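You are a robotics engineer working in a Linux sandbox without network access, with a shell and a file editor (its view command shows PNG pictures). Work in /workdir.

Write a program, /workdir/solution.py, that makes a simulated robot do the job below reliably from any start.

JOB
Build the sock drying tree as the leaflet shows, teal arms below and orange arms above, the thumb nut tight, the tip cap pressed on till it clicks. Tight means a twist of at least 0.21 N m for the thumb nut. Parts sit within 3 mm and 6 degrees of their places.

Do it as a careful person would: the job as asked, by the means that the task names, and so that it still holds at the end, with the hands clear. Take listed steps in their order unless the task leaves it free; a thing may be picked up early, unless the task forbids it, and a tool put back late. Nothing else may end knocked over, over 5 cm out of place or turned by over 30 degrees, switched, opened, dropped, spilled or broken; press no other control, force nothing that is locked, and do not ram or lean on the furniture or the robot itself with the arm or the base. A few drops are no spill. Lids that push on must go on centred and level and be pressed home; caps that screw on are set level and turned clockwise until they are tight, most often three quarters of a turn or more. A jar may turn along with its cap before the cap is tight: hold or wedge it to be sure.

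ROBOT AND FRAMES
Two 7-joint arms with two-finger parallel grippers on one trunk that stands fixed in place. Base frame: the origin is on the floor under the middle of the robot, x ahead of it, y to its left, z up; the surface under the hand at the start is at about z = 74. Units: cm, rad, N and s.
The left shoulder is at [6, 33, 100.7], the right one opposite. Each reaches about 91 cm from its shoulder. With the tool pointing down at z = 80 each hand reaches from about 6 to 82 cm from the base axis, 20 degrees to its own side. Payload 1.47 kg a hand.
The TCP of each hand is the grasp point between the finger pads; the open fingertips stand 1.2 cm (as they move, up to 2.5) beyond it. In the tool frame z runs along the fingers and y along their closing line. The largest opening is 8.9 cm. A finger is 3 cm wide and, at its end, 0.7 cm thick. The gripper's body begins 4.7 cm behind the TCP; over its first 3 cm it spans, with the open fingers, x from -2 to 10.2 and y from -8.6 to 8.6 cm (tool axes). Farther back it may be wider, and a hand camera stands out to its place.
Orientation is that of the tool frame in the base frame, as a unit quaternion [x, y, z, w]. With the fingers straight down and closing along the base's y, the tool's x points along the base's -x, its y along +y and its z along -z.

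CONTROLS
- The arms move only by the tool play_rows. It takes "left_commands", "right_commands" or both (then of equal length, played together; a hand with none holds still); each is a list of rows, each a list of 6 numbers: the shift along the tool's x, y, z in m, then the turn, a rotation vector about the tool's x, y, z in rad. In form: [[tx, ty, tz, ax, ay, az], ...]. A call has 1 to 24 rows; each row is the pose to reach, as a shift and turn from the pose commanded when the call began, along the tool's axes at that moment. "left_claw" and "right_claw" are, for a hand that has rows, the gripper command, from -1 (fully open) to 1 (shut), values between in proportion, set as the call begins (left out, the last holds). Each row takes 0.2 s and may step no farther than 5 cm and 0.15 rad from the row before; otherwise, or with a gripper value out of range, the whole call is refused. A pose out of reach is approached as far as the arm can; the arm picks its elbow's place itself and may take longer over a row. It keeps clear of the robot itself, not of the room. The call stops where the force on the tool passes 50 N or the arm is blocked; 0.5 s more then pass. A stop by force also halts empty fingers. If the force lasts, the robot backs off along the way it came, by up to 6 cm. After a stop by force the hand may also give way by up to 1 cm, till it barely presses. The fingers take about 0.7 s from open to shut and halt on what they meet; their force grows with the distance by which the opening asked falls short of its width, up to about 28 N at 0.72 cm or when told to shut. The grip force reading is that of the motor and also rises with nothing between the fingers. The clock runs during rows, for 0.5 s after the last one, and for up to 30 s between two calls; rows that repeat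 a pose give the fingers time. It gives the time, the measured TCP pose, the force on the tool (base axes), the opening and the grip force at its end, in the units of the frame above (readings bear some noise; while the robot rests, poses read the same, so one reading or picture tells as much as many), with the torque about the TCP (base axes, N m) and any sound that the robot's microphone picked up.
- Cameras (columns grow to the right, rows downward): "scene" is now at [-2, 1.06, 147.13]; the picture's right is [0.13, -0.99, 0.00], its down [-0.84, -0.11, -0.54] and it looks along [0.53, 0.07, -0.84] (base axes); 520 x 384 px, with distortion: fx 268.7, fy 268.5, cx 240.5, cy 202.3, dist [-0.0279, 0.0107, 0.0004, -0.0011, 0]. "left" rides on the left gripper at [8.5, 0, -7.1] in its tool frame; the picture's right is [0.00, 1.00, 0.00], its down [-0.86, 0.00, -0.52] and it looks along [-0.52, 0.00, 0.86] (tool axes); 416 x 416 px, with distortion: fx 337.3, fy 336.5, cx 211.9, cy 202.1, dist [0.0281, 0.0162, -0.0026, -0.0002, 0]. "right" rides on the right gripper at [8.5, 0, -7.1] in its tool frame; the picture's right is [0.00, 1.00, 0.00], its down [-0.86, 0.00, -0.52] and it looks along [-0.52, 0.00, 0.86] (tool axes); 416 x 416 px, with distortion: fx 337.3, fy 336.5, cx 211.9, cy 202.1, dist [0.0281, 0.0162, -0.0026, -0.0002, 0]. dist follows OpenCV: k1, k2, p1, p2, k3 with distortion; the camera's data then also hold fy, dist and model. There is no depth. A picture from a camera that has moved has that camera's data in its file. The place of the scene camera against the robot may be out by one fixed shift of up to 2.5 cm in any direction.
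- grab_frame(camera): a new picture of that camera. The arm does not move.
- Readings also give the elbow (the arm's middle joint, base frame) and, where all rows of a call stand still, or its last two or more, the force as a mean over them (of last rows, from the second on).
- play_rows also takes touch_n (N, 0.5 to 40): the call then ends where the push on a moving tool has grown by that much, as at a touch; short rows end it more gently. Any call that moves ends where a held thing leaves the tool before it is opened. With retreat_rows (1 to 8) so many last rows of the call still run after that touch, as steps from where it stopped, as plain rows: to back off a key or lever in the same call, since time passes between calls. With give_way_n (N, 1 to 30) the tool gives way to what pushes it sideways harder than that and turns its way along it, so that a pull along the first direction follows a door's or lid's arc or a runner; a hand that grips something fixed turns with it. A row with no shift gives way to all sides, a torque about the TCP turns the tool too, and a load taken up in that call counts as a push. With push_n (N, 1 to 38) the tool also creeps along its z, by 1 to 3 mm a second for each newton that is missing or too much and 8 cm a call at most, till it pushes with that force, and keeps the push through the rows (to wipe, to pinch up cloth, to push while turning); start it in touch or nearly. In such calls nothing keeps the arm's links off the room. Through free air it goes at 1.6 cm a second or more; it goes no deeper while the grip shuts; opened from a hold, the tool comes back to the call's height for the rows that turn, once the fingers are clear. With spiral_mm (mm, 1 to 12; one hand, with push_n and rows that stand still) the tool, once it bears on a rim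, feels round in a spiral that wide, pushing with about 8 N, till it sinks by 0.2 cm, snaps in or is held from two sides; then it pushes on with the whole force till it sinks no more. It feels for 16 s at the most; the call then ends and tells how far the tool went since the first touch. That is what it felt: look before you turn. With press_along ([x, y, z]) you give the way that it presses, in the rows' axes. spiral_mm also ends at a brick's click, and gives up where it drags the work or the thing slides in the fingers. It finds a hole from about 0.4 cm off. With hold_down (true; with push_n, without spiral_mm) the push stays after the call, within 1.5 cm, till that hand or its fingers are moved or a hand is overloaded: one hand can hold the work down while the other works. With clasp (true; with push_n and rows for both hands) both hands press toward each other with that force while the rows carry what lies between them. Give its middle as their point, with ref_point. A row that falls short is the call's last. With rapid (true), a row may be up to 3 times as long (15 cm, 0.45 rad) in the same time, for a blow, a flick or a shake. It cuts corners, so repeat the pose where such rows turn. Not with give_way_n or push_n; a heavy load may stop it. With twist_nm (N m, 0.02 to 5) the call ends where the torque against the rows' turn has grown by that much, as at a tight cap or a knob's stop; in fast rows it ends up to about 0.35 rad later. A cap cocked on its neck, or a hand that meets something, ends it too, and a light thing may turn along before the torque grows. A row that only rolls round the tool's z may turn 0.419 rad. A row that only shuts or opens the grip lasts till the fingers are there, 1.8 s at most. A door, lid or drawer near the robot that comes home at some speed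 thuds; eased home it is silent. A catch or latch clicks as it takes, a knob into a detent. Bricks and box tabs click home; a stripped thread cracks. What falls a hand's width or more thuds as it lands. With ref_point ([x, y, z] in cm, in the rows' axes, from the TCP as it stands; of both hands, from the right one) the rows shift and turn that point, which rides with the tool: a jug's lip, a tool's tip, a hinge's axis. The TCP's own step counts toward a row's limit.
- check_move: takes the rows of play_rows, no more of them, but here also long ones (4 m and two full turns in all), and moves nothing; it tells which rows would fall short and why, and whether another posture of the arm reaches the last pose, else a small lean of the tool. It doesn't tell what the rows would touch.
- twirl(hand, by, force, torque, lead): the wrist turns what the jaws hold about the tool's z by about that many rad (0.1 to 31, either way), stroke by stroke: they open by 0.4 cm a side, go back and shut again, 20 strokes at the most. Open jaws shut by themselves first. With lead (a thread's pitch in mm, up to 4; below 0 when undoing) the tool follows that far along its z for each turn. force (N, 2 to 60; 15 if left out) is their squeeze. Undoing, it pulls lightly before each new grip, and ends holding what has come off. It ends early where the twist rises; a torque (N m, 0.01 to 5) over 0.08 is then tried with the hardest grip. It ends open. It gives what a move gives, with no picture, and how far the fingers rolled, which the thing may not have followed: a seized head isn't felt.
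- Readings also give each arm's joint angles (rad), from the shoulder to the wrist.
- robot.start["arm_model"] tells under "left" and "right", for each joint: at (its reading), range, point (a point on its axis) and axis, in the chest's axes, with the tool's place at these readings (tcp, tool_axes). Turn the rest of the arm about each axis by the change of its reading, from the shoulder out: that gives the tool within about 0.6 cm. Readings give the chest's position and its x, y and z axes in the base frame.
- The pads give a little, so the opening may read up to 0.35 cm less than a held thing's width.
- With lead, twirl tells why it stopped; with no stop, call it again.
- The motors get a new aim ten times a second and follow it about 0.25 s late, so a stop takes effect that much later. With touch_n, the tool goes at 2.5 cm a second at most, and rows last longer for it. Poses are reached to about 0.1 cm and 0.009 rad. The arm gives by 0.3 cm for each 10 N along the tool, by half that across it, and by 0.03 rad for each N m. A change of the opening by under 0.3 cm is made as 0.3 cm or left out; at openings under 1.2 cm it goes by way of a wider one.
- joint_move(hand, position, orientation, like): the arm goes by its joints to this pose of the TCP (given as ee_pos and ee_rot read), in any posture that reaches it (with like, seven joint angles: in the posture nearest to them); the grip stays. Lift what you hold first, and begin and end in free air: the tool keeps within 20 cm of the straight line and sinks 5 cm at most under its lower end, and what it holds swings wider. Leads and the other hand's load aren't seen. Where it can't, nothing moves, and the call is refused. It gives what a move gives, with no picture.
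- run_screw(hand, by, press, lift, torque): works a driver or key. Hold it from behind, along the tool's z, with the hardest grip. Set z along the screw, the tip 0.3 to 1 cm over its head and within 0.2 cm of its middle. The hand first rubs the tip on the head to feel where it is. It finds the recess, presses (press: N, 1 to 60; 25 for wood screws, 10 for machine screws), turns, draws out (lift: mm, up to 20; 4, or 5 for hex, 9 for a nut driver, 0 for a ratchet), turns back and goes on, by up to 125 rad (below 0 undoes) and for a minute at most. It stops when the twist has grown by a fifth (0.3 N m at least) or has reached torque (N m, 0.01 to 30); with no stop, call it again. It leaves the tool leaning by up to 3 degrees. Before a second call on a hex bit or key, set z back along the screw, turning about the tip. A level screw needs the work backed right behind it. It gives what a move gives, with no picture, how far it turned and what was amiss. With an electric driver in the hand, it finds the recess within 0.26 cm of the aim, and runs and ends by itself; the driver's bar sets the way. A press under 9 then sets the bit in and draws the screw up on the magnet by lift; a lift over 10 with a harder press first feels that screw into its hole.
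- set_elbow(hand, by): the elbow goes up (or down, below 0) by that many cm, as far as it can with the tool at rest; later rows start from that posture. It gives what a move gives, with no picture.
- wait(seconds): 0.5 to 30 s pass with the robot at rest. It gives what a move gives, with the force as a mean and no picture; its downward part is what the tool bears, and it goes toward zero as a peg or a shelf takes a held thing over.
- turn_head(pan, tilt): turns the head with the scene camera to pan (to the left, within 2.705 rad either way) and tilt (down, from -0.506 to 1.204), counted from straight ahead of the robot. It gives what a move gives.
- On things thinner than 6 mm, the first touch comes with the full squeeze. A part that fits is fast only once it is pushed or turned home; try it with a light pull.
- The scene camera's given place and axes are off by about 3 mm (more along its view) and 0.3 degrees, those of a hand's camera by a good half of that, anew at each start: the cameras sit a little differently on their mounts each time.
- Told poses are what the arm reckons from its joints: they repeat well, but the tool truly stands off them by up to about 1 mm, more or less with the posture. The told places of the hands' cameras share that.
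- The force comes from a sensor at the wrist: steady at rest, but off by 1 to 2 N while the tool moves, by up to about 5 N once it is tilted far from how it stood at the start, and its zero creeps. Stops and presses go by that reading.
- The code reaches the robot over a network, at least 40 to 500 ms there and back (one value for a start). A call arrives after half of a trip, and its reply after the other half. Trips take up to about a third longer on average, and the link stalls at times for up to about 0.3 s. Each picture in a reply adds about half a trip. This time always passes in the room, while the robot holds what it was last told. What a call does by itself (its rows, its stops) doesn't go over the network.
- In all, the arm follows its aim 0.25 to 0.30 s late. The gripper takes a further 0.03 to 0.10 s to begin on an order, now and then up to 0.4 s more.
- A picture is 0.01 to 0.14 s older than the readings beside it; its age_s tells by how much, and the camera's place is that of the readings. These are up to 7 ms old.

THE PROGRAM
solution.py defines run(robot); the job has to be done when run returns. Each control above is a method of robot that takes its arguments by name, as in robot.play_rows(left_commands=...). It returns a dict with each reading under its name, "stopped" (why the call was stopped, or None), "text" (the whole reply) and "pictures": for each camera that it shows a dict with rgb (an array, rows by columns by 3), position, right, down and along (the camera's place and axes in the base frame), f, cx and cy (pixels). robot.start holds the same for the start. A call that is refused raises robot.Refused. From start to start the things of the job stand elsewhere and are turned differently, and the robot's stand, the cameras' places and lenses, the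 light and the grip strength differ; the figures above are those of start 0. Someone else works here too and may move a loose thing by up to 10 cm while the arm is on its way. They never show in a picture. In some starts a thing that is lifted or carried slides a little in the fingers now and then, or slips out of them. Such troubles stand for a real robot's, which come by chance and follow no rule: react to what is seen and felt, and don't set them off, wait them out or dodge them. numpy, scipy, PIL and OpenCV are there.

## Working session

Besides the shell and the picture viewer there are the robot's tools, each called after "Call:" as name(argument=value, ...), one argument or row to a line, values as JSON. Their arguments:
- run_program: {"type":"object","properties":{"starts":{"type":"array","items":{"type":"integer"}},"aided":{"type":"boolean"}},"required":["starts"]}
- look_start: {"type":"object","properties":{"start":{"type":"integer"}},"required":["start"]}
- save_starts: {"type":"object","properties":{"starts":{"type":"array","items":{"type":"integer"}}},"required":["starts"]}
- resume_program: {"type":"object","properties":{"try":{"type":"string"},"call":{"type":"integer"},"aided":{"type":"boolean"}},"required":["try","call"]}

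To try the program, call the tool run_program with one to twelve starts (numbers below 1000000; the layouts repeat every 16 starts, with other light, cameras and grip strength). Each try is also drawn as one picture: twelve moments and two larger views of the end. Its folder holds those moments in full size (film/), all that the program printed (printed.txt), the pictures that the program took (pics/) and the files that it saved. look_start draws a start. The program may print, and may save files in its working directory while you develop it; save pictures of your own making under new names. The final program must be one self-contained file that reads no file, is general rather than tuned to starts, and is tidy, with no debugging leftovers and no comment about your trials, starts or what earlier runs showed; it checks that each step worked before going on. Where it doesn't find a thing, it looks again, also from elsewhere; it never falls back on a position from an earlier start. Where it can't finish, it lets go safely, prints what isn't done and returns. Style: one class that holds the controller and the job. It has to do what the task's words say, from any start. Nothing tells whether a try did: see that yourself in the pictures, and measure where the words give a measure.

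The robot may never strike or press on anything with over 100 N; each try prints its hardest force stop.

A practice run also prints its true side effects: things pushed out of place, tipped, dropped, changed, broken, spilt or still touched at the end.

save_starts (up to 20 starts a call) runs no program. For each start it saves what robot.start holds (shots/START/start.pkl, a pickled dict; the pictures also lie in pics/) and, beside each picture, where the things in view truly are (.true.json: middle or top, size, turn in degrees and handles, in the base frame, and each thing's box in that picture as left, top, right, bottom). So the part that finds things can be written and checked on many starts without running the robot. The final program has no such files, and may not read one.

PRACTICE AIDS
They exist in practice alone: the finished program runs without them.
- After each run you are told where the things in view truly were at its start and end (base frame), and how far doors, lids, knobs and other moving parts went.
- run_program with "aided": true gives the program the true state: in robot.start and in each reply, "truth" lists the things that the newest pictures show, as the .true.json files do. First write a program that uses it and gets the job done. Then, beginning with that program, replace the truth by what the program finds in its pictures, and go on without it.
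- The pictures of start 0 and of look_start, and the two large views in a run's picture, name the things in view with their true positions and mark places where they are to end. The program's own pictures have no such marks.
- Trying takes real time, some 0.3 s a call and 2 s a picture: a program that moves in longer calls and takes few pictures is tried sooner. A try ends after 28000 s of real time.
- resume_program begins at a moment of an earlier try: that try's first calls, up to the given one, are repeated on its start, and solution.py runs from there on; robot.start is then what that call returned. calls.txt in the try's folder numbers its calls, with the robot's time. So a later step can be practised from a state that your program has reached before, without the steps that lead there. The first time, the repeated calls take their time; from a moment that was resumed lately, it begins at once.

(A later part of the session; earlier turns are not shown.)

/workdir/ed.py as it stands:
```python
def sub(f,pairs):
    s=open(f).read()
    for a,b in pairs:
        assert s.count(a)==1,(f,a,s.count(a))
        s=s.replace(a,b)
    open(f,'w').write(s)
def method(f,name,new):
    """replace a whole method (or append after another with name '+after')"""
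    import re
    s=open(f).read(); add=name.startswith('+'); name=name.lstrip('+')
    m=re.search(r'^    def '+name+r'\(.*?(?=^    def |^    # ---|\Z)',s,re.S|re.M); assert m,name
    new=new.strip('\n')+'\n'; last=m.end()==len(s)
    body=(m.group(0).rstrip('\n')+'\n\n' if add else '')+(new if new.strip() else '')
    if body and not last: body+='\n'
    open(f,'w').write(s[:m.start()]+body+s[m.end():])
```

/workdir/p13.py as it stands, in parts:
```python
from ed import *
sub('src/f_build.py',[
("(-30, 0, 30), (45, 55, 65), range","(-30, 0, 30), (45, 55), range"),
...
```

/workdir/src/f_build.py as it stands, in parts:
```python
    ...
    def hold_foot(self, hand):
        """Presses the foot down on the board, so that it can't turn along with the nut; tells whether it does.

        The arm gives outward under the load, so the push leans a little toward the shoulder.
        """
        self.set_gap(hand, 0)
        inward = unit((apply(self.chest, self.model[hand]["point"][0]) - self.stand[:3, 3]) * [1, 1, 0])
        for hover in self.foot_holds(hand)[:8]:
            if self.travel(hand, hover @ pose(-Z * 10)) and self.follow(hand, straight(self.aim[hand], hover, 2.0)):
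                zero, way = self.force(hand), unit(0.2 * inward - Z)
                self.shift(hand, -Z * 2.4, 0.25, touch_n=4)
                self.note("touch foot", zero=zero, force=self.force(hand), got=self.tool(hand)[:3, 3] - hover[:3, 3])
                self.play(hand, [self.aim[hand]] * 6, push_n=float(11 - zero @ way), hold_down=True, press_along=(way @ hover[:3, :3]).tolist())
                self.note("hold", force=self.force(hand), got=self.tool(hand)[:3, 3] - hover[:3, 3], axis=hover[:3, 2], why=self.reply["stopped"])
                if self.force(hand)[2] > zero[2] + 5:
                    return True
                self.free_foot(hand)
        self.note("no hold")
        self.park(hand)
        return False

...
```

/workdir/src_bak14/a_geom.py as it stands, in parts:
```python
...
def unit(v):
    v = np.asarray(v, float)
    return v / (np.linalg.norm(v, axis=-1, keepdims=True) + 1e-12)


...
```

```bash
cd /workdir && cat runs/057_start216/printed.txt | cut -c1-200; echo; grep -n "stand\|calib" runs/059_start216/printed.txt | head; sed -n 1,200p src/d_setup.py | grep -n "def track_stand" -A28
```

```text
 145/52 touch foot zero=0.50 force=[0.3 -0.5 0.5] got=[0.01 -0.03 -1.75]
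 150/52 hold force=[-4.4 -3.7 14.8] got=[0.01 -0.03 -1.76] axis=[-0.18 0.68 -0.71] why=None
free False
[-4.2 -3.2 14.1] [43.18 -1.56 79.28] None
[-4.3 -3.9 15. ] [43.18 -1.56 79.28] None
[-4.2 -3.7 14.7] [43.18 -1.55 79.28]
 171/52 leave force=[-4.1 -3.5 14.4] got=[0.01 0.01 0]
   PLAY failed right 98 short [43.16 -1.54 81.11] gap 0.0
 173/52 lifted force=[0.3 -0.2 -0.2] at=[43.16 -1.54 81.11]
[ 40.09 -41.97 111.99]
 188/53 stand match=0.88 count=708 shift=[0.28 0.08 -0.02]
moved [0.28 0.08 0.  ]
 212/59 touch foot zero=0.60 force=[1.9 0.5 0.8] got=[-0.05 -0.02 -1.7]
 217/59 hold force=[-2.9 4.4 15.3] got=[-0.06 -0.01 -1.71] axis=[-0.5 -0.5 -0.71] why=None
free False
[-3.2  4.5 15.7] [45.33  5.75 79.33] None
[-3.   4.5 15.5] [45.34  5.75 79.33] None
[-2.8  4.2 15.1] [45.34  5.74 79.33]
 244/59 leave force=[-2.7 4.1 15] got=[0.01 -0.01 0]
   PLAY failed left 127 short [45.36  5.72 81.2 ] gap 0.0
 246/59 lifted force=[1.7 0.5 0.7] at=[45.36 5.72 81.2]
[ 40.12  42.11 111.84]
 258/59 stand match=0.82 count=700 shift=[-0.21 -0.12 -0.02]
moved [ 0.07 -0.05  0.  ]
Not done: long spacer, teal hub, teal arm, teal arm, teal arm, teal arm, lock disc, short spacer, orange hub, orange arm, orange arm, orange arm, orange arm, lock disc, thumb nut, tip cap, tightening 

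11: 195/54 stand match=0.88 count=709 shift=[0.29 0.09 -0.02]
23: 256/59 stand match=0.82 count=697 shift=[-0.23 -0.12 -0.02]
138:    def track_stand(self, views):
139-        """Follows a slight shift of the foot; tells whether the views agree with its place."""
140-        result = self.fit_stand(views, self.stand, [0.15, 0.15, 0.03, 0.01, 0.01, 0.01], (9, 6, 4, 3, 2, 1.5))
141-        self.note("stand", match=result.match, count=result.count, shift=result.pose[:3, 3] - self.stand[:3, 3])
142-        if result.count > 40 and result.match > 0.6:
143-            self.move_stand(result.pose)
144-        return result.count <= 40 or result.match > 0.6
145-
146-    def follow_stand(self, hand):
147-        """Measures the stand anew after it has been moved. The views are aimed beside it, past what the hand may hold."""
148-        headings = SIDE[hand] * np.array([20, 120])
149-        views = [self.view_of(hand, self.stand[:3, 3] + turn(Z, a) @ [0, 6, 14], 34, a, 30) for a in headings]
150-        views = [view for view in views if view is not None]
151-        places = [self.stand[:3, 3], *(foot for foot in map(find_foot, views) if foot is not None)]
152-        rough = [self.fit_stand(views, pose(place, self.stand[:3, :3]), [1, 1, 0.05, 0.05, 0.05, 0.1], (24, 16, 10, 6, 3)) for place in places if views]
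153-        results = [self.fit_stand(views, start.pose @ spin(Z, a), [0.2, 0.2, 0.03, 0.02, 0.02, 3]) for start in rough for a in range(-36, 37, 12)]
154-        best = max(results, key=lambda result: result.match - 0.003 * apart(result.pose, self.stand)[1], default=None)
155-        self.note("follow", match=best and best.match, step=step_between(self.stand, best.pose if best else self.stand))
156-        if best is not None and best.match > 0.55:
157-            turned = apart(best.pose, self.stand)[1] > 6
158-            self.move_stand(best.pose if turned else pose(best.pose[:3, 3], self.stand[:3, :3]))
```

```bash
cd /workdir && python3 - <<'EOF'
from ed import *
sub('src/f_build.py',[("unit(0.2 * inward - Z)","unit(0.45 * inward - Z)"),("push_n=float(11 - zero @ way)","push_n=float(10 - zero @ way)"),("so the push leans a little toward the shoulder","so the push leans toward the shoulder")])
EOF
cat src/a_geom.py
```

```text
"""Builds the sock drying tree with two arms.

Lengths are in cm and poses are 4 x 4 matrices in the base frame. The parts are
found by their colours, measured by fitting their edges in the hand cameras'
pictures, and carried along paths that are checked against a model of the table.
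"""
import functools
import itertools
import math
from types import SimpleNamespace as Record

import cv2
import numpy as np
from scipy.spatial.transform import Rotation

X, Y, Z = np.eye(3)
DOWN = np.diag([-1.0, 1.0, -1.0])
SIDE = {"left": 1, "right": -1}
OTHER = {"left": "right", "right": "left"}
TABLE_TOP, BOARD_TOP = 74.0, 75.2
WIDEST = 8.89


# ---------------------------------------------------------------- geometry

def unit(v):
    v = np.asarray(v, float)
    return v / (np.linalg.norm(v, axis=-1, keepdims=True) + 1e-12)


def turn(axis, degrees):
    return cv2.Rodrigues(np.asarray(axis, float) * math.radians(degrees))[0]


def pose(position=(0, 0, 0), rotation=None):
    t = np.eye(4)
    t[:3, 3] = position
    if rotation is not None:
        t[:3, :3] = rotation
    return t


def spin(axis, degrees):
    return pose(rotation=turn(axis, degrees))


def heading_of(t):
    return math.degrees(math.atan2(t[1, 0], t[0, 0]))


def inverse(t):
    return pose(-t[:3, :3].T @ t[:3, 3], t[:3, :3].T)


def apply(t, points):
    return np.asarray(points) @ t[:3, :3].T + t[:3, 3]


def step_pose(step):
    """The pose that a shift and a rotation vector stand for."""
    return pose(step[:3], cv2.Rodrigues(np.asarray(step[3:], float))[0])


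def step_between(a, b):
    """The shift and rotation vector that lead from pose a to pose b, in a's axes."""
    d = inverse(a) @ b
    return np.concatenate([d[:3, 3], Rotation.from_matrix(d[:3, :3]).as_rotvec()])


def as_rows(steps):
    """The steps in metres, with turns that go on smoothly past half a turn."""
    rows = np.array(steps, float) / [100, 100, 100, 1, 1, 1]
    for before, row in zip(rows[:, 3:], rows[1:, 3:]):
        if np.linalg.norm(row - before) > math.pi:
            row -= 2 * math.pi * unit(row)
    return rows.tolist()


def apart(a, b):
    """The distance and the angle in degrees between two poses."""
    step = step_between(a, b)
    return np.linalg.norm(step[:3]), math.degrees(np.linalg.norm(step[3:]))


def sits_at(t, seat):
    distance, angle = apart(seat, t)
    return distance < 0.45 and angle < 12


def straight(a, b, pace):
    """Poses on the straight way from a to b, at most pace apart."""
    step = step_between(a, b)
    count = max(1, math.ceil(max(np.linalg.norm(step[:3]) / pace, np.linalg.norm(step[3:]) / 0.13)))
    return [a @ step_pose(step * k / count) for k in range(1, count + 1)]


def block(low, high):
    return Record(round=False, frame=pose(np.add(low, high) / 2), half=np.subtract(high, low) / 2)


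def drum(radius, bottom, top):
    return Record(round=True, frame=pose(Z * (bottom + top) / 2), half=np.array([radius, radius, (top - bottom) / 2]))


def placed(solids, t):
    return [Record(round=s.round, frame=t @ s.frame, half=s.half) for s in solids]


def rod(a, b, radius):
    """A drum from point a to point b."""
    axis = unit(b - a)
    side = unit(np.cross(axis, X if abs(axis[0]) < 0.9 else Y))
    return placed([drum(radius, 0, np.linalg.norm(b - a))], pose(a, np.array([side, np.cross(axis, side), axis]).T))[0]


def balls_in(low, high, radius):
    """Balls (x, y, z, radius) that fill a box."""
    spans = [np.linspace(a + radius, b - radius, 1 + math.ceil(max(0, b - a - 2 * radius - 1e-6) / min(1.3 * radius, 2)))
             for a, b in zip(low, high)]
    return np.array([[*centre, radius] for centre in itertools.product(*spans)])


def moved(balls, t):
    return np.hstack([apply(t, balls[:, :3]), balls[:, 3:]])


def stack(solids):
    return Record(frames=np.array([s.frame for s in solids]), half=np.array([s.half for s in solids]),
                  round=np.array([s.round for s in solids]))


def clearance(balls, world):
    """The least gap between the balls and a stack of solids, or 5 if it is more."""
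    centres, reach = world.frames[:, :3, 3], np.einsum("mij,mj->mi", np.abs(world.frames[:, :3, :3]), world.half) + 5
    low, high = (balls[:, :3] - balls[:, 3:]).min(0), (balls[:, :3] + balls[:, 3:]).max(0)
    near = ((centres + reach > low) & (centres - reach < high)).all(1)
    q = np.abs((balls[:, :3] - centres[near, None]) @ world.frames[near, :3, :3])
    drums = world.round[near]
    q[drums, :, 0] = np.hypot(q[drums, :, 0], q[drums, :, 1])
    q[drums, :, 1] = 0
    q -= world.half[near, None]
    gaps = np.linalg.norm(np.maximum(q, 0), axis=2) + np.minimum(q.max(2), 0) - balls[:, 3]
    return gaps.min(initial=5.0)


def hidden(points, eye, solids):
    """Tells for each point whether a solid stands between it and the eye."""
    out = np.zeros(len(points), bool)
    for s in solids:
        back = inverse(s.frame)
        p = apply(back, points)
        d = apply(back, eye) - p + 1e-9
        first, second = (-s.half - p) / d, (s.half - p) / d
        near, far = np.minimum(first, second), np.maximum(first, second)
        if s.round:
            a, b = (d[:, :2] ** 2).sum(1), (p[:, :2] * d[:, :2]).sum(1)
            root = np.sqrt(np.maximum(b * b - a * ((p[:, :2] ** 2).sum(1) - s.half[0] ** 2), 0))
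            near[:, :2], far[:, :2] = ((-b - root) / a)[:, None], ((-b + root) / a)[:, None]
        out |= np.maximum(near.max(1), 0) < np.minimum(far.min(1), 1) - 1e-4
    return out


# ------------------------------------------------------------------ shapes
# An edge is a row of: point, tangent, the normals of its two faces, bevel.
# A profile is a row of: radius, height and the normal's two parts, on a turned surface.

def segment(p, q, a, b, bevel=0.0):
    p, q = np.asarray(p, float), np.asarray(q, float)
    count = max(8 if bevel else 4, round(np.linalg.norm(q - p) / 0.3))
    s = (np.arange(count)[:, None] + 0.9) / (count + 0.8)
    return np.hstack([p + s * (q - p), np.tile([*unit(q - p), *a, *b, bevel], (count, 1))])


def ring(radius, z, up, side=1):
    count = max(24, round(radius * 18))
    out = np.array([[math.cos(a), math.sin(a), 0] for a in np.arange(count) * 2 * math.pi / count])
    return np.hstack([out * radius + Z * z, np.cross(Z, out), np.tile(Z * up, (count, 1)), out * side, np.zeros((count, 1))])


def box_edges(low, high, bevel=0.0, skip=None):
    """The edges of a box, without those of the face skip = (axis, sign)."""
    ends = {-1: np.add(low, bevel), 1: np.subtract(high, bevel)}
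    rows = []
    for (i, j, k), sj, sk in itertools.product(((0, 1, 2), (1, 0, 2), (2, 0, 1)), (-1, 1), (-1, 1)):
        if skip not in ((j, sj), (k, sk)):
            p = ends[-1].copy()
            p[j], p[k] = ends[sj][j], ends[sk][k]
            q = p.copy()
            q[i] = ends[1][i]
            rows.append(segment(p, q, np.eye(3)[k] * sk, np.eye(3)[j] * sj, bevel))
    return np.vstack(rows)


def square_rim(centre, width, degrees, up):
    rows = []
    for k in range(4):
        out, along = turn(Z, degrees + 90 * k)[:, :2].T * width / 2
        rows.append(segment(centre + out - along, centre + out + along, Z * up, -unit(out)))
    return np.vstack(rows)


def wall(radius, bottom, top):
    return np.array([[radius, z, 1, 0] for z in np.linspace(bottom, top, 4 + round((top - bottom) * 3))[1:-1]])


def turned_shape(kind, colour, radius, height, edges, profile=None):
    h = height / 2
    r = min(radius, h, 0.7)
    balls = balls_in([-radius, -radius, -h], [radius, radius, h], r)
    balls[:, :2] *= np.minimum(1, (radius - r) / (np.hypot(balls[:, 0], balls[:, 1]) + 1e-9))[:, None]
    return Record(kind=kind, colour=colour, width=2 * radius, height=height, edges=np.vstack(edges), balls=balls,
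                  profile=wall(radius, -h, h) if profile is None else profile, solids=[drum(radius, -h, h)])


def tube_shape(kind, colour, radius, bore, height):
    edges = [ring(r, up * height / 2, up, side) for r, side in ((radius, 1), (bore, -1)) for up in (1, -1)]
    return turned_shape(kind, colour, radius, height, edges)


def hub_shape(colour, socket_turn):
    edges = []
    for up in (1, -1):
        edges += [ring(2.9, up * 0.8, up), square_rim(Z * up * 0.8, 1.27, 0, up)]
        edges += [square_rim(turn(Z, socket_turn + 90 * k) @ [2.0, 0, up * 0.8], 0.85, socket_turn, up) for k in range(4)]
    shape = turned_shape("hub", colour, 2.9, 1.6, edges)
    shape.sockets = [spin(Z, socket_turn + 90 * k) @ pose([2.0, 0, 0.8]) for k in range(4)]
    return shape


def cap_shape():
    dome = [[math.cos(a), 0.4 + 0.65 * math.sin(a), 0.65 * math.cos(a), math.sin(a)] for a in np.radians(np.arange(4, 90, 6))]
    edges = [ring(1.0, -1.05, -1), ring(0.42, -1.05, -1, -1)]
    return turned_shape("cap", "yellow", 1.0, 2.1, edges, np.vstack([wall(1.0, -1.05, 0.4), dome]))


def arm_shape(colour, length, clips):
    """An arm: the origin is where the peg meets the bar, x runs along the bar and z is up."""
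    bar, peg = ([-0.38, -0.5, 0], [length - 0.38, 0.5, 0.81]), ([-0.38, -0.38, -1.4], [0.38, 0.38, 0])
    prongs = [([x - 0.55, -0.3, -2.7], [x + 0.55, 0.3, 0]) for x in clips]
    return Record(kind="arm", colour=colour, width=1.0, length=length, clips=clips, profile=np.zeros((0, 4)),
                  edges=np.vstack([box_edges(*bar, 0.1), box_edges(*peg, skip=(2, 1))]),
                  solids=[block(np.add(bar[0], 0.04), np.subtract(bar[1], 0.04))] + [block(*b) for b in [peg] + prongs],
                  balls=np.vstack([balls_in(*bar, 0.4), balls_in(*peg, 0.38)] + [balls_in(*b, 0.3) for b in prongs]))


def stand_shape():
    """The foot with its pole: the origin is on the board, under the pole."""
    pole = [-0.59, -0.59, 2.95], [0.59, 0.59, SHOULDER]
    rim = [s for a in range(0, 360, 18) for s in placed([block([8.0, -1.33, 0], [8.4, 1.33, 2.2])], spin(Z, a))]
    return Record(kind="stand", profile=wall(0.38, SHOULDER, POLE_TOP - 0.3),
                  edges=np.vstack([ring(8.42, 2.25, 1), ring(8.03, 2.25, 1, -1), box_edges(*pole, skip=(2, -1)), ring(0.29, POLE_TOP, 1)]),
                  solids=[drum(8.4, 0, TRAY_FLOOR), *rim, drum(1.77, 0, 2.95), block(*pole), drum(0.3, SHOULDER, POLE_TOP - 0.05)])


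def leaflet_shape():
    """The leaflet on its easel: the origin is the middle of its lower edge."""
    lean = spin(Y, 30)
    corners, front = apply(lean, [[0, -21, 0], [0, 21, 0], [0, 21, 30], [0, -21, 30]]), -lean[:3, 0]
    sides = [segment(p, q, front, unit(0.05 * unit((p + q) / 2 - corners.mean(0)) - front)) for p, q in zip(corners, np.roll(corners, 1, 0))]
    return Record(edges=np.vstack(sides)[::3], profile=np.zeros((0, 4)), lean=lean,
                  solids=placed([block([0.1, -20.9, 0.1], [0.6, 20.9, 29.9])], lean) + [block([0.2, -21.5, -0.5], [14, 21.5, -0.1])])


def board_solids():
    """The table and the work board with its racks, from the middle of the foot."""
    solids = [block([-80, -120, -10], [80, 120, TABLE_TOP - BOARD_TOP]), block([-16, -39, -5], [14, 39, 0])]
    solids += [block([-14.5, y - 0.3, 0], [3, y + 0.3, 3.25]) for y in (30.85, 20.6, -20.6, -27.85)]
    for side in (1, -1):
        solids += placed([drum(0.7, 0, 1.5)], pose([9.5, side * 17, 0])) + placed([drum(1.9, 0, 0.8)], pose([9.45, side * 24.5, 0]))
    return solids


TRAY_FLOOR, SHOULDER, POLE_TOP = 1.0, 21.5, 24.35
# How far the hand has to lead a part down before the pole's square shaft guides it.
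LEAD_IN = POLE_TOP - SHOULDER + 1.8
# The walls to the right of the table and behind it, from the middle of the foot, with room to spare.
WALLS = [block([-120, -100, -75], [90, -64, 120]), block([54, -100, -75], [90, 120, 120])]
STAND, LEAFLET = stand_shape(), leaflet_shape()
SHAPES = {
    "long spacer": tube_shape("spacer", "white", 1.4, 0.9, 7.5),
    "short spacer": tube_shape("spacer", "white", 1.4, 0.9, 5.0),
    "teal hub": hub_shape("teal", 0),
    "orange hub": hub_shape("orange", 45),
    "teal arm": arm_shape("teal", 12.75, (4.0, 7.3, 10.6)),
    "orange arm": arm_shape("orange", 9.75, (4.0, 7.6)),
    "lock disc": tube_shape("disc", "grey", 2.8, 0.9, 0.6),
    "thumb nut": tube_shape("nut", "black", 1.5, 0.425, 1.4),
    "tip cap": cap_shape(),
}
STEPS = ["long spacer", "teal hub", *["teal arm"] * 4, "lock disc", "short spacer",
         "orange hub", *["orange arm"] * 4, "lock disc", "thumb nut", "tip cap"]
LEVELS = [2.95, 10.45, *[12.1] * 4, 13.0, 13.6, 18.6, *[20.2] * 4, 21.15, 21.7, 23.45]
THREAD_LENGTH, THREAD_PITCH = 0.7, 0.125
TIGHT = 0.21
NUT_GAP = 4.2
# Degrees by which the nut takes the upper arms along: till it is snug, and from there till it is tight.
EARLY_DRAG, LATE_DRAG = 1.2, 0.5
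# Degrees by which a hub can turn on the pole.
HUB_PLAY = 3.2

# Spots to look at, from the middle of the foot: x, y, z, and the heading and slant of the view.
INNER_SPOTS = [(4, 3, 4, 130, 35), (0, 0, 12, 85, 30), (-8, 5, 0, 40, 30)]
OUTER_SPOTS = [(9, 14, 0, 180, 14), (7, 35, 0, 180, 14), (-3, 33, 0, 135, 14), (-7, 27, 0, 60, 14)]


# ----------------------------------------------------------------- gripper

def fingertip(gap):
    """How far the fingertips stand beyond the TCP at this opening."""
    return math.sqrt(5.5 ** 2 - (gap / 2 - 0.9) ** 2) - 3.0


def knuckle(gap):
    """The bend in the outer link of a finger at this opening, in the tool frame."""
    return [0, 3.5, -9.1] + 0.9 * turn(X, -23) @ [0, gap / 2 - 0.9, fingertip(gap) + 3.0]


def finger_boxes(gap):
    """The lower and upper corners of the boxes that the fingers fill, in the tool frame."""
    tip, pad, (_, y, z) = fingertip(gap), gap / 2, knuckle(gap)
    steps = (1.5, pad + 0.7, tip - 1.2, tip), (1.5, pad + 1.5, tip - 4.5, tip - 1), (1.4, pad + 2.8, tip - 6.5, tip - 4), (0.9, y + 0.7, -9, z + 0.7)
    return [([-half, a, start], [half, b, end]) for half, out, start, end in steps for a, b in ((pad, out), (-out, -pad))]


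# The gripper's body and camera: boxes in the tool frame, each with the radius of its corners.
BODY = [([-2.1, -5, -6.65], [3.1, 5, -4.65], 1.0), ([-2.8, -5.1, -10.6], [3.5, 5.1, -5.7], 1.5), ([-3.9, -5.1, -17], [4.0, 5.1, -9], 2.5),
        ([-5.7, -2, -12.2], [-2, 2, -7.8], 1.0), ([6.9, -1.6, -10.1], [11, 1.6, -6.2], 1.0), ([3, -1.5, -13], [9.5, 1.5, -8.5], 1.5)]
BODY_BALLS = np.vstack([balls_in(*box) for box in BODY])


def hand_solids(gap):
    """The gripper with its camera and the wrist as solids in the tool frame."""
    return [block(*box[:2]) for box in finger_boxes(gap) + BODY] + [drum(6, -33, -17)]


@functools.lru_cache(maxsize=64)
def hand_balls(gap):
    """The gripper with its camera as balls in the tool frame."""
    corners = [[x, y * side, fingertip(gap), 0] for x in (-1.5, 1.5) for y in (gap / 2, gap / 2 + 0.6) for side in (1, -1)]
    fingers = [balls_in(low, high, np.subtract(high, low).min() / 2) for low, high in finger_boxes(gap)]
    link = np.linspace([*knuckle(gap), 0.8], [0, gap / 2 + 1.5, fingertip(gap) - 5, 0.9], 5)
    return np.vstack([corners, *fingers, link, link * [1, -1, 1, 1], BODY_BALLS])


def strain(posture):
    """A cost that grows as the wrist nears the end of its roll and as the arm stretches."""
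    return 0.1 * abs(posture[6]) + 3 * max(0, abs(posture[6]) - 2.4) + 0.5 * max(0, 1.2 - posture[3])


def handy(hand, heading):
    """The heading or its opposite, whichever the hand looks from more easily."""
    return heading if math.cos(math.radians(heading - SIDE[hand] * 60)) > 0 else heading + 180


def staleness(part, hand, tool):
    """A cost that grows with each earlier try at the part by this hand, the more so the more alike it was."""
    differences = [apart(tool, tried) for used, tried in part.misses if used == hand]
    return sum(0.3 + 0.5 * (distance < 0.6) + 0.6 * (angle < 25) for distance, angle in differences)


def grasps(shape):
    """Ways to hold the shape: the tool's pose in the shape's frame, the width and a cost.

    A rough grasp is good enough to move the thing, but not to fit it.
    """
    ways = []

    def add(spot, rotation, width, aside, depth, cost, rough=False):
        tool = pose(spot, rotation) @ pose([-aside, 0, depth - fingertip(width)])
        ways.append(Record(tool=tool, pinch=pose(spot, rotation), width=width, cost=cost, rough=rough))

    def add_rough(spot, rotation, lean, width, cost):
        """For things that lie flat: the fingers' lowest corners reach just below the spot."""
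        sine, cosine = math.sin(math.radians(lean)), math.cos(math.radians(lean))
        for drop in (0.7, 0.38, 0.18):
            for aside in [drop * sine - 1.5 * np.sign(lean)] if lean else [0, 1, -1]:
                add(spot, rotation, width, aside, drop * cosine, cost + abs(lean) / 60 + 0.3 * abs(aside) + 0.3 / drop, rough=True)

    if shape.kind == "arm":
        end = shape.length - 0.38
        for heading, lean in itertools.product((0, 180), range(-75, 76, 15)):
            rotation = turn(Z, heading) @ turn(Y, lean) @ DOWN
            for x, depth in itertools.product(np.arange(-1, end + 1, 0.5), (1.6, 1.0, 0.6)):
                cost = 0.25 * max(x, 6 - x) + abs(lean) / 60 + 0.8 / depth
                add([x, 0, 0.4], rotation, 1.0, 0, depth, cost, rough=not 3 <= x < end - 1 or abs(lean) > 45)
            for x in np.arange(end - 1, 0, -1.5):
                add_rough([x, 0, 0.3], turn(X, 180) @ rotation, lean, 1.0, 0.25 * (end - x))
            for side in (turn(X, 90), turn(X, -90)):
                add_rough([0, 0, -0.3], side @ rotation, lean, 2.2, 2.5)
                add_rough([end - 0.5, 0, 0.4], side @ rotation, lean, 0.8, 3.0)
                for x in shape.clips:
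                    add_rough([x, 0, -0.95], side @ rotation, lean, 3.5, 0.25 * (end - x))
                    add_rough([x, 0, -1.6], side @ turn(Z, 90) @ rotation, lean, 1.1, 4 + 0.25 * (end - x))
        return ways
    if shape.kind == "cap":
        for heading, lean, side in itertools.product(range(0, 360, 15), range(90, 181, 15), (1, -1)):
            add(-Z * (0.5 if lean > 90 else 1.0), turn(Z, heading) @ turn(Y, side * lean) @ DOWN, shape.width, 0, 0.3, 6 + 4 * (lean > 150), rough=True)
    for heading, lean in itertools.product(range(0, 360, 15), range(-75, 76, 15)):
        lying = turn(X, -90) @ turn(Z, heading) @ turn(Y, lean) @ DOWN
        across, _, along = np.abs(lying[:, 1]).round(3)
        if shape.kind == "cap":
            add_rough(-Z * 0.25 * across, lying, lean, across + 1.45 * along + math.hypot(across, 0.65 * along), 4 + 2 * along)
        elif shape.kind == "spacer" and heading % 90 == 0:
            for z in [0] if along > 0.5 else [0, shape.height / 2 - 1, 1 - shape.height / 2]:
                add_rough(Z * z, lying, lean, across * shape.width + along * shape.height, 4 + 2 * along)
    spots = {"spacer": (shape.height / 2 - 1.0, 0), "cap": (-0.2,)}.get(shape.kind, (0,))
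    for (k, z), heading, lean in itertools.product(enumerate(spots), range(0, 360, 15), range(-90, 91, 15)):
        rotation = turn(Z, heading) @ turn(Y, lean) @ DOWN
        for depth, aside in itertools.product((1.2, 0.9, 0.6, 0.4, 0.18), {0, -0.8 * np.sign(lean)}):
            add(Z * z, rotation, shape.width, aside, depth, abs(lean) / 30 + 0.6 / depth + 0.3 * k + 0.3 * abs(aside))
        if 0 < abs(lean) < 90:
            add_rough(Z * z, rotation, lean, shape.width, 3)
    return ways


def holds_on(part):
    """Pairs of a turn under which the part looks the same and a grasp on the part so turned."""
    ways = grasps(part.shape)
    if part.shape.kind == "cap" and part.pose[2, 2] < -0.9:
        return itertools.product([spin(Z, a) for a in range(0, 360, 15)], [grasp for grasp in ways if abs(grasp.tool[0, 1]) > 0.99])
    return itertools.product([spin(X, a) for a in ([0] if part.shape.kind in ("arm", "cap") else [0, 180])], ways)
```

```bash
cd /workdir && cat src/e_job.py src/z_run.py
```

```text
    # ---------------------------------------------------------------- grasping

    def fitted(self):
        return [part for part in self.parts if part.fitted]

    def middle(self, part):
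        return apply(part.pose, part.shape.solids[0].frame[:3, 3])

    def height(self, balls):
        """How far the balls stand over the board and the table."""
        return clearance(balls, stack(self.ground[:2]))

    def seats(self, part):
        """The poses in which the part may end in the tree."""
        level = self.stand @ pose(Z * LEVELS[len(self.fitted())])
        if part.shape.kind == "arm":
            sockets = [level @ socket @ pose(-Z * 0.8) for socket in SHAPES[part.shape.colour + " hub"].sockets]
            return [t for t in sockets if all(np.linalg.norm(t[:3, 3] - other.pose[:3, 3]) > 1 for other in self.fitted())]
        step = 90 if part.shape.kind == "hub" else 15
        return [level @ pose(Z * part.shape.height / 2, turn(Z, a)) for a in range(0, 360, step)]

    def rests(self, part, near):
        """Poses, at a few places, in which the part can stand or lie free on the board, away from the tree; they hover a little."""
        obstacles, board, found = stack(self.ground[2:] + self.things(part)), self.ground[1], []
        for roll in {"arm": (0, 90, -90, 180), "spacer": (0, 90), "cap": (0, 90, 180)}.get(part.shape.kind, (0,)):
            lay, options = spin(X, roll) @ inverse(part.shape.solids[0].frame), []
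            balls, hover = moved(part.shape.balls, lay), 0.7 if roll == 90 and part.shape.kind == "cap" else 0.25
            lay = pose(Z * (hover - (balls[:, 2] - balls[:, 3]).min())) @ lay
            for x, y, heading in itertools.product(range(-12, 11, 2), range(-35, 36, 2), range(0, 360, 45)):
                spot = self.board @ pose([x, y, 0], turn(Z, heading))
                balls, place = moved(part.shape.balls, spot @ lay), spot[:3, 3]
                on_board = (np.abs(balls[:, :2] - board.frame[:2, 3]) < board.half[:2] - 1).all()
                if on_board and np.linalg.norm(balls[:, :2] - self.stand[:2, 3], axis=1).min() > 16 and (room := clearance(balls, obstacles)) > 0.8:
                    cramped = max(0, 32 - (place[0] - self.chest[0, 3])) + 2 * max(0, 24 - np.linalg.norm(place - self.stand[:3, 3]))
                    options.append(Record(cost=0.03 * np.linalg.norm(place - near) + 0.1 * cramped - min(3.5, room), place=place, pose=spot @ lay))
            options.sort(key=lambda option: option.cost)
            options = [option for option in options if option.cost < options[0].cost + 1.5]
            for _ in range(4):
                found += [option.pose for option in options if np.linalg.norm(option.place - options[0].place) < 7][:8]
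                options = [option for option in options if np.linalg.norm(option.place - options[0].place) >= 7]
        return found

    def on_pole(self, seat):
        return np.linalg.norm(seat[:2, 3] - self.stand[:2, 3]) < 1

    def entry(self, part, seat):
        """The part's pose just over its way in."""
        if self.on_pole(seat):
            return pose([*seat[:2, 3], self.stand[2, 3] + POLE_TOP + part.shape.height / 2 + 0.8], seat[:3, :3])
        return pose(Z * 2.0) @ seat

    def descent(self, part, seat):
        """How far the part slides down from its entry. A nut stops where its thread begins."""
        return (self.entry(part, seat) - seat)[2, 3] - THREAD_LENGTH * (part.shape.kind == "nut" and self.on_pole(seat))

    def lowest(self, tool, balls, world, travel):
        """How far the tool can go straight down, up to travel, before the hand comes too close to something."""
        for depth in np.arange(0.3, travel + 0.3, 0.3):
            if clearance(moved(balls, pose(-Z * min(depth, travel)) @ tool), world) < 0.3:
                return depth - 0.3
        return travel

    def arm_depth(self, hand, travel):
        """How far the hand can go straight down from here, up to travel, before the wrist or the arm comes too close to something."""
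        world, joints = stack(self.ground + self.things()), self.joints(hand)
        least = min(2, 0.5 * clearance(self.arm_balls(hand, joints), world) - 0.1)
        for depth in np.arange(1, travel + 1):
            joints = self.solve(hand, pose(-Z * min(depth, travel)) @ self.aim[hand], joints)
            if joints is None:
                break
            if clearance(self.arm_balls(hand, joints), world) < min(least, 0.2 * depth):
                return depth - 1
        return travel

    def way_in(self, hand, part, grasp, seats, world):
        """The cost of the seat that is easiest to fill with this grasp and that seat, or None."""
        balls, options = hand_balls(grasp.width + 1.0), []
        ways = [np.linalg.norm((seat - (self.aim[hand] if part.pose is None else part.pose))[:2, 3]) for seat in seats]
        for k in np.argsort(ways):
            seat, detour = seats[k], 0.03 * (ways[k] - min(ways))
            if any(cost < detour for cost, _ in options):
                break
            tool, needed = self.entry(part, seat) @ grasp.tool, min(self.descent(part, seat), LEAD_IN)
            room = clearance(moved(balls, tool), world)
            if room > 0.6:
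                room = min(clearance(moved(balls, pose(-Z * depth) @ tool), world) for depth in np.linspace(0, needed, 8))
            if room < 0.3 or self.lowest(tool, balls, world, needed) < needed:
                continue
            posture = self.easy_posture(hand, tool)
            if posture is not None and self.solve(hand, pose(Z * 2) @ tool, posture) is not None:
                arm, shifts = self.arm_balls(hand, posture), [-Z * needed, -Z * needed - 5 * tool[:3, 2]]
                if clearance(np.vstack([arm, *(moved(arm[2:], pose(shift)) for shift in shifts)]), world) > 1:
                    camera_below, upside_down = max(0, -tool[2, 0] - 0.5), seat[2, 2] < -0.7
                    options.append((detour + strain(posture) + 2 * max(0, 1.1 - room) + 3 * camera_below + 8 * upside_down, seat))
        return min(options, key=lambda option: option[0], default=None)

    def plan(self, part, seats, rough=False, barred=()):
        """The best hand, grasp and seat for the part as it lies, or None.

        Rough grasps only serve to move it aside. barred lists pairs of a hand and a tool pose that are not to be used.
        """
        hands = sorted(SIDE, key=lambda hand: -SIDE[hand] * part.pose[1, 3])
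        world, obstacles = stack(self.ground + self.room + self.things(part)), stack(self.ground[2:] + self.things(part))
        sunk = np.clip(-self.height(moved(part.shape.balls, part.pose)), 0, 0.4)
        resting = pose(Z * sunk) @ part.pose
        body, options = stack(placed(part.shape.solids[:1], resting)), []
        for flip, grasp in holds_on(part):
            tool = resting @ flip @ grasp.tool
            if tool[2, 2] < -0.2 and (rough or not grasp.rough):
                cost = grasp.cost + 3 * (1 + tool[2, 2])
                options += [(cost + 1.5 * k + staleness(part, hand, tool), hand, flip, grasp, tool) for k, hand in enumerate(hands)]
        best = None
        for cost, hand, flip, grasp, tool in sorted(options, key=lambda option: option[0]):
            if best is not None and cost > best.cost:
                break
            if any(used == hand and sum(apart(tool, t)) < 2 for used, t in barred):
                continue
            if clearance(moved(hand_balls(grasp.width), tool), world) < 0.1 or clearance(moved(hand_balls(grasp.width + 0.6), tool), body) < 0.1:
                continue
            for spare in (1.8, 1.0):
                balls = hand_balls(grasp.width + spare)
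                if min(clearance(moved(balls, tool @ pose(-Z * back)), world) for back in (0, 1, 2, 3.5, 5)) > 0.1:
                    break
            else:
                continue
            room = min(clearance(moved(balls, tool @ pose(-Z * back)), obstacles) for back in (0, 1, 2, 3.5, 5))
            cost += 2 * max(0, 1 - room) + 8 * max(0, 0.35 - room) + 1.8 - spare
            posture = self.easy_posture(hand, tool)
            if best is not None and cost > best.cost or posture is None or self.easy_posture(hand, tool @ pose(-Z * 5)) is None:
                continue
            if clearance(self.arm_balls(hand, posture), world) < 1:
                continue
            way = self.way_in(hand, part, grasp, seats, world)
            if way is not None and (best is None or cost + way[0] + strain(posture) < best.cost + 0.3):
                best = Record(cost=cost + way[0] + strain(posture) - 0.3, hand=hand, flip=flip, grasp=grasp,
                              gap=grasp.width + spare, seat=way[1])
        return best

    def approach(self, part, seats, rough=False):
        """Takes an open hand to just short of the part, by the best plan for which there is a way; gives that plan, or None."""
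        barred = []
        while len(barred) < 8 and (plan := self.plan(part, seats, rough, barred)):
            tool = part.pose @ plan.flip @ plan.grasp.tool
            self.park(OTHER[plan.hand])
            self.set_gap(plan.hand, plan.gap)
            if self.travel(plan.hand, tool @ pose(-Z * 5)):
                return plan
            self.note("barred", name=part.name, hand=plan.hand, axis=tool[:3, 2])
            barred.append((plan.hand, tool))
        return None

    def add_close_views(self, views, shape, t, swing):
        """Adds two clear pictures from new sides of the shape at pose t, by the nearer hand if it can. The first looks across an arm."""
        body, tall = placed(shape.solids, t)[0], [solid for solid in self.things(*self.loose()) if solid.frame[2, 3] > t[2, 3] + 3]
        middle, corners = body.frame[:3, 3], apply(body.frame, CUBE * body.half)

        def flaw(eye):
            alike = any(unit(eye - middle) @ unit(view.frame[:3, 3] - middle) > 0.93 for view in views)
            return alike + round(3 * hidden(corners, eye, tall).mean())

        for angle, slant in ((0, 35), (110, 22)):
            for hand in sorted(SIDE, key=lambda hand: -SIDE[hand] * middle[1]):
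                heading = handy(hand, heading_of(t) + 90) if shape.kind == "arm" else SIDE[hand] * 110
                self.park(OTHER[hand])
                self.set_gap(hand, WIDEST)
                view = self.view_of(hand, middle, 22, heading + swing + SIDE[hand] * angle, slant, shape.kind == "arm" and not angle, flaw)
                if view is not None:
                    views.append(view)
                    break

    def inspect(self, part, again=True):
        """Looks at the part from close by and from several sides; gives the views if it is still about there."""
        expected, middle, views = part.pose, self.middle(part), []
        for swing in (self.random.uniform(-30, 30) if part.misses else 0, self.random.uniform(140, 170)):
            self.add_close_views(views, part.shape, expected, swing)
            found = views and self.locate(part, views, middle[:2], 12, max(TABLE_TOP, middle[2] - 5.5))
            if found and found.sure:
                break
            self.note("unsure", name=part.name, views=len(views), score=found and found.score)
        if not found:
            part.pose = None
            return None
        if again and np.linalg.norm(self.middle(part) - middle) > 3:
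            self.note("moved", name=part.name, by=self.middle(part) - middle)
            return self.inspect(part, False)
        self.review(views)
        if self.missing():
            self.look_again()
        return views if part.pose is not None else None

    def back_off(self, hand):
        """Draws the open hand straight back until it is well clear."""
        world, balls = self.world(hand), self.load_balls(hand)
        ways = [self.aim[hand] @ pose(-Z * back) for back in range(4, 16, 2)]
        now, *postures = self.drift(hand, ways)
        free = (t for t, q in zip(ways, postures) if clearance(moved(balls, t), world) > 1.5 and self.arm_clear(hand, [now, q], world))
        self.line(hand, next(free, ways[0]), 2.0)

    def close_on(self, hand, tool, plan):
        """Goes in to the tool pose and shuts the fingers; tells whether they hold something of the right width."""
        if not self.arm_clear(hand, self.drift(hand, straight(self.aim[hand], tool, 2.0)), stack(self.ground + self.room + self.things())):
            self.note("arm in the way", joints=self.joints(hand))
            return False
        if self.line(hand, tool, 0.5, touch_n=5):
            self.set_gap(hand, 0)
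            if abs(self.gap(hand) - plan.grasp.width) < 0.3:
                return True
            self.note("wrong width", gap=self.gap(hand))
            self.set_gap(hand, plan.gap)
        self.note("close failed", error=step_between(tool, self.tool(hand)), force=self.force(hand), stop=self.reply["stopped"])
        self.line(hand, tool @ pose(-Z * 5))
        return False

    def grab(self, part, plan, views):
        """Takes a last look at the part and shuts the hand on it; tells whether it is in the fingers."""
        hand, grasp, other = plan.hand, plan.grasp, OTHER[plan.hand]
        screens, view = self.screens(part) + placed(hand_solids(self.gap(other)), self.aim[other]), self.look(hand)
        check = fit([view], part.shape, part.pose, [0.15, 0.15, 0.15, 2, 2, 2], (10, 7, 5, 3, 2), screens)
        filled, seen, _ = coverage([view], [evidence(view, part.shape.colour, screens)], part.shape, check.pose)
        if check.count > 20 and check.match < 0.4 or seen > 1 and filled < min(0.5, 1.1 - check.match):
            self.note("not there", match=check.match, count=check.count, filled=filled, seen=seen)
            return False
        part.pose = settled(part.shape, fit([view, *views], part.shape, check.pose, [0.2, 0.2, 0.2, 2, 2, 2], (4, 3, 2, 1.5), screens).pose)
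        tool = part.pose @ grasp.tool
        if (hover := self.height(moved(hand_balls(grasp.width), tool))) < 0.5 * grasp.rough:
            tool = pose(-Z * hover) @ tool
        return self.close_on(hand, tool, plan)

    def take(self, part, plan):
        self.held[plan.hand], part.grip, part.grasp, part.pose = part, inverse(plan.grasp.tool), plan.grasp, None

    def headroom(self, hand, part):
        """How far to lift the part that the hand has shut on: off the pole, or as long as nothing is in the way."""
        if self.on_pole(part.pose):
            return self.entry(part, part.pose)[2, 3] - part.pose[2, 3]
        world, fingers, body = self.world(hand, part), moved(hand_balls(self.gap(hand)), self.aim[hand]), moved(part.shape.balls, part.pose)
        lift, room = 0.5, -math.inf
        while lift < 4.5:
            higher = pose(Z * (lift + 0.5))
            before, room = room, clearance(moved(body, higher), world)
            if clearance(moved(fingers, higher), world) < 0.3 or room < min(1.0, before - 0.1):
                break
            lift += 0.5
        return lift

    def pick(self, part, plan, views):
        """Takes the part and lifts it; tells whether the hand now holds it."""
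        hand = plan.hand
        part.pose = part.pose @ plan.flip
        part.misses.append((hand, part.pose @ plan.grasp.tool))
        self.note("pick", name=part.name, hand=hand, at=self.middle(part), grasp=plan.grasp.tool[:3, 3], tilt=round(math.degrees(math.acos(-plan.grasp.tool[2, 2]))), cost=plan.cost)
        if not self.grab(part, plan, [view for view in views if view.hand == hand]):
            return False
        lift = self.headroom(hand, part)
        self.take(part, plan)
        self.shift(hand, Z * lift, 1.0)
        return self.holds(hand)

    def holds(self, hand):
        """Tells whether the hand still holds its part; one that has slipped out is expected below the hand."""
        part = self.held[hand]
        if part is not None and self.gap(hand) < 0.4:
            self.note("dropped", name=part.name, at=self.tool(hand)[:3, 3])
            self.held[hand], part.pose = None, self.tool(hand) @ part.grip
            part.pose[2, 3] = BOARD_TOP + 2
            self.back_off(hand)
        return self.held[hand] is not None

    def let_go(self, hand, seat):
        part = self.held[hand]
        self.set_gap(hand, self.gap(hand) + 1.2)
        self.held[hand], part.pose = None, seat
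        self.back_off(hand)

    def side_view(self, hand):
        """A picture by the other hand, across the arm that this hand holds; or None. The other hand goes back the way it came."""
        part, other, view = self.held[hand], OTHER[hand], None
        t = self.aim[hand] @ part.grip
        self.set_gap(other, WIDEST)
        self.park(other)
        tools = self.viewpoints(other, apply(t, part.grasp.pinch[:3, 3]), 28, handy(other, heading_of(t) + 90), 50, strict=True)
        start, path = self.aim[other], next(filter(None, (self.route(other, tool) for tool in tools)), None)
        if path is not None and self.follow(other, path):
            view = self.look(other)
            self.follow(other, [*path[::-1], start])
        self.park(other)
        return view

    def check_grip(self, hand, side=None):
        """Measures how the part sits in the fingers, between which it may have slid or turned; gives the hand's own view.

        side is a picture of it by the other hand.
        """
        part, view = self.held[hand], self.look(hand)
        view.load, pinch, guess = [], inverse(part.grasp.tool) @ part.grasp.pinch, view.tool @ part.grip
        views, spread, about = [view], [0.1, 0.05, 0.15, 0.3, 2, 2 if part.shape.kind == "hub" else 0.2], view.tool @ pinch
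        if part.grasp.rough:
            spread = [0.04 if side is None else 0.15] * 3 + [3] * 3
        if side is not None:
            side.load = placed(hand_solids(self.gap(hand)), view.tool)
            views.append(side)
        result = fit(views, part.shape, guess, spread, (8, 6, 4, 3, 2, 1.5), about=about)
        if result.match < 0.65 or part.grasp.rough and side is not None:
            slides = itertools.product((0, -0.35, 0.35, -0.7, 0.7), (0, -0.3, 0.3, 0.6, 0.9, 1.2), (0, -4, 4, -9, 9, -15, 15))
            guesses = [view.tool @ pose([x, 0, z]) @ pinch @ spin(Y, a) @ inverse(pinch) @ part.grip for x, z, a in slides]
            slid = best_fit(views, part.shape, guesses, spread, about=about)
            result = slid if slid.match > result.match + 0.15 else result
        part.grip, part.grip_known = inverse(view.tool) @ result.pose, result.match > 0.52
        view.load = placed(part.shape.solids, result.pose)
        self.note("grip", views=len(views), match=result.match, count=result.count, change=step_between(inverse(part.grasp.tool), part.grip))
        return view

    def held_way(self, hand, seats):
        """The one of these seats that is easiest to fill with the part as it is held, or None."""
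        part = self.held[hand]
        way = self.way_in(hand, part, Record(tool=inverse(part.grip), width=self.gap(hand)), seats, self.world(hand))
        return None if way is None else way[1]

    def put_down(self, hand):
        """Sets the held part down gently on a free spot or, failing that, on whatever is below it."""
        part = self.held[hand]
        rests = self.rests(part, self.aim[hand][:3, 3])
        for attempt in range(4):
            rest = self.held_way(hand, rests) if self.holds(hand) else None
            if rest is not None and self.travel(hand, pose(Z * 4) @ rest @ inverse(part.grip)) and self.holds(hand):
                self.check_grip(hand)
                self.line(hand, pose(Z * 4) @ rest @ inverse(part.grip))
                if self.arm_depth(hand, 4) == 4:
                    break
            rests = [other for other in rests if other is not rest]
            if attempt == 0:
                self.park(hand)
        if self.holds(hand):
            depth = self.arm_depth(hand, self.lowest(self.aim[hand], self.load_balls(hand), self.world(hand), 45))
            if self.shift(hand, -Z * (depth - 0.3), 1.0, touch_n=5):
                self.shift(hand, -Z * 1.1, 0.15, touch_n=3)
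        if self.holds(hand):
            self.let_go(hand, self.tool(hand) @ part.grip)
            self.note("put down", name=part.name, at=self.middle(part))

    def effort(self, hand, tool, world):
        """The cost of holding the tool at this pose in free air, pointing away from the hand's own side."""
        if SIDE[hand] * tool[1, 2] > -0.25 or tool[2, 2] > 0.1 or clearance(moved(hand_balls(5), tool), world) < 3:
            return math.inf
        posture = self.easy_posture(hand, tool)
        if posture is None or self.solve(hand, tool @ pose(-Z * 6), posture) is None or clearance(self.arm_balls(hand, posture), world) < 3:
            return math.inf
        return strain(posture) + tool[2, 2]

    def meeting(self, giver, part):
        """The plan by which the other hand takes over the held arm and fits it, with the arm's pose for that; or None."""
        taker, world = OTHER[giver], stack(self.ground + self.room + self.things())
        holder = stack(placed(hand_solids(self.gap(giver) + 1.2), inverse(part.grip)))
        clear = (grasp for grasp in sorted(grasps(part.shape), key=lambda grasp: grasp.cost) if not grasp.rough and
                 min(clearance(moved(hand_balls(2.8), grasp.tool @ pose(-Z * back)), holder) for back in (0, 2.5, 5)) > 0.6)
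        ways = ((grasp, self.way_in(taker, part, grasp, self.seats(part), world)) for grasp in clear)
        ways = itertools.islice(((grasp, way) for grasp, way in ways if way is not None), 20)
        for grasp, (_, seat) in sorted(ways, key=lambda pair: pair[0].cost + pair[1][0])[:5]:
            options = []
            for x, y, z, heading, roll in itertools.product((-4, 4), (-24, -17, 0, 17, 24), (14, 22, 31), range(0, 360, 30), range(0, 360, 45)):
                t = self.board @ pose([x, y, z], turn(Z, heading) @ turn(X, roll)) @ inverse(part.shape.solids[0].frame)
                cost = 0.06 * z + self.effort(giver, t @ inverse(part.grip), world)
                if cost < math.inf and clearance(moved(part.shape.balls, t), world) > 3:
                    options.append((cost + self.effort(taker, t @ grasp.tool, world), t))
            cost, t = min(options, key=lambda option: option[0], default=(math.inf, None))
            if cost < math.inf:
                return Record(hand=taker, grasp=grasp, gap=2.8, seat=seat, place=t)
        return None

    def hand_over(self, giver):
        """Passes the held arm to the other hand, which takes it by its bar; gives that hand's plan, or None."""
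        part = self.held[giver]
        plan = self.meeting(giver, part)
        self.note("meeting", at=plan and plan.place[:3, 3], grasp=plan and plan.grasp.tool[:3, 3])
        if plan is None:
            return None
        self.travel(giver, plan.place @ inverse(part.grip))
        if not self.holds(giver) or apart(self.aim[giver] @ part.grip, plan.place)[0] > 4:
            return None
        self.set_gap(plan.hand, plan.gap)
        near = self.travel(plan.hand, self.aim[giver] @ part.grip @ plan.grasp.tool @ pose(-Z * 6))
        view = self.check_grip(giver, self.look(plan.hand) if near else None)
        part.pose, view.load = view.tool @ part.grip, []
        if not self.travel(plan.hand, part.pose @ plan.grasp.tool @ pose(-Z * 5)) or not self.grab(part, plan, [view]):
            part.pose = None
            self.park(plan.hand)
            return None
        self.take(part, plan)
        self.set_gap(giver, self.gap(giver) + 1.2)
        self.held[giver] = None
        self.back_off(giver)
        self.park(giver)
        return plan if self.holds(plan.hand) else None

    def set_aside(self, part, views):
        """Moves the part to a free spot on the board; tells whether there was a way to take it."""
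        plan = self.approach(part, self.rests(part, self.middle(part)), rough=True)
        if plan is not None and self.pick(part, plan, views):
            self.put_down(plan.hand)
        return plan is not None

    def fetch(self, part, views):
        """Gets the part into a hand in a way that lets it be fitted, and gives the plan for that.

        If there is no such way yet, it moves the part or its neighbour to where there may be one, and gives None.
        """
        plan = self.approach(part, self.seats(part))
        if plan is not None:
            return plan if self.pick(part, plan, views) else None
        self.note("no plan", name=part.name, at=self.middle(part), axis=part.pose[:3, 2])
        first = self.approach(part, self.rests(part, self.middle(part)), rough=True)
        if first is None:
            part.misses += [(None, None)] * 2
            self.make_room(part)
        elif self.pick(part, first, views):
            plan = self.hand_over(first.hand) if part.shape.kind == "arm" else None
            if self.holds(first.hand):
                self.put_down(first.hand)
        return plan


def run(robot):
    tree = SockTree(robot)
    try:
        tree.build()
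    except Exception as trouble:
        print(f"Stopped: {trouble}")
    tree.finish()
```

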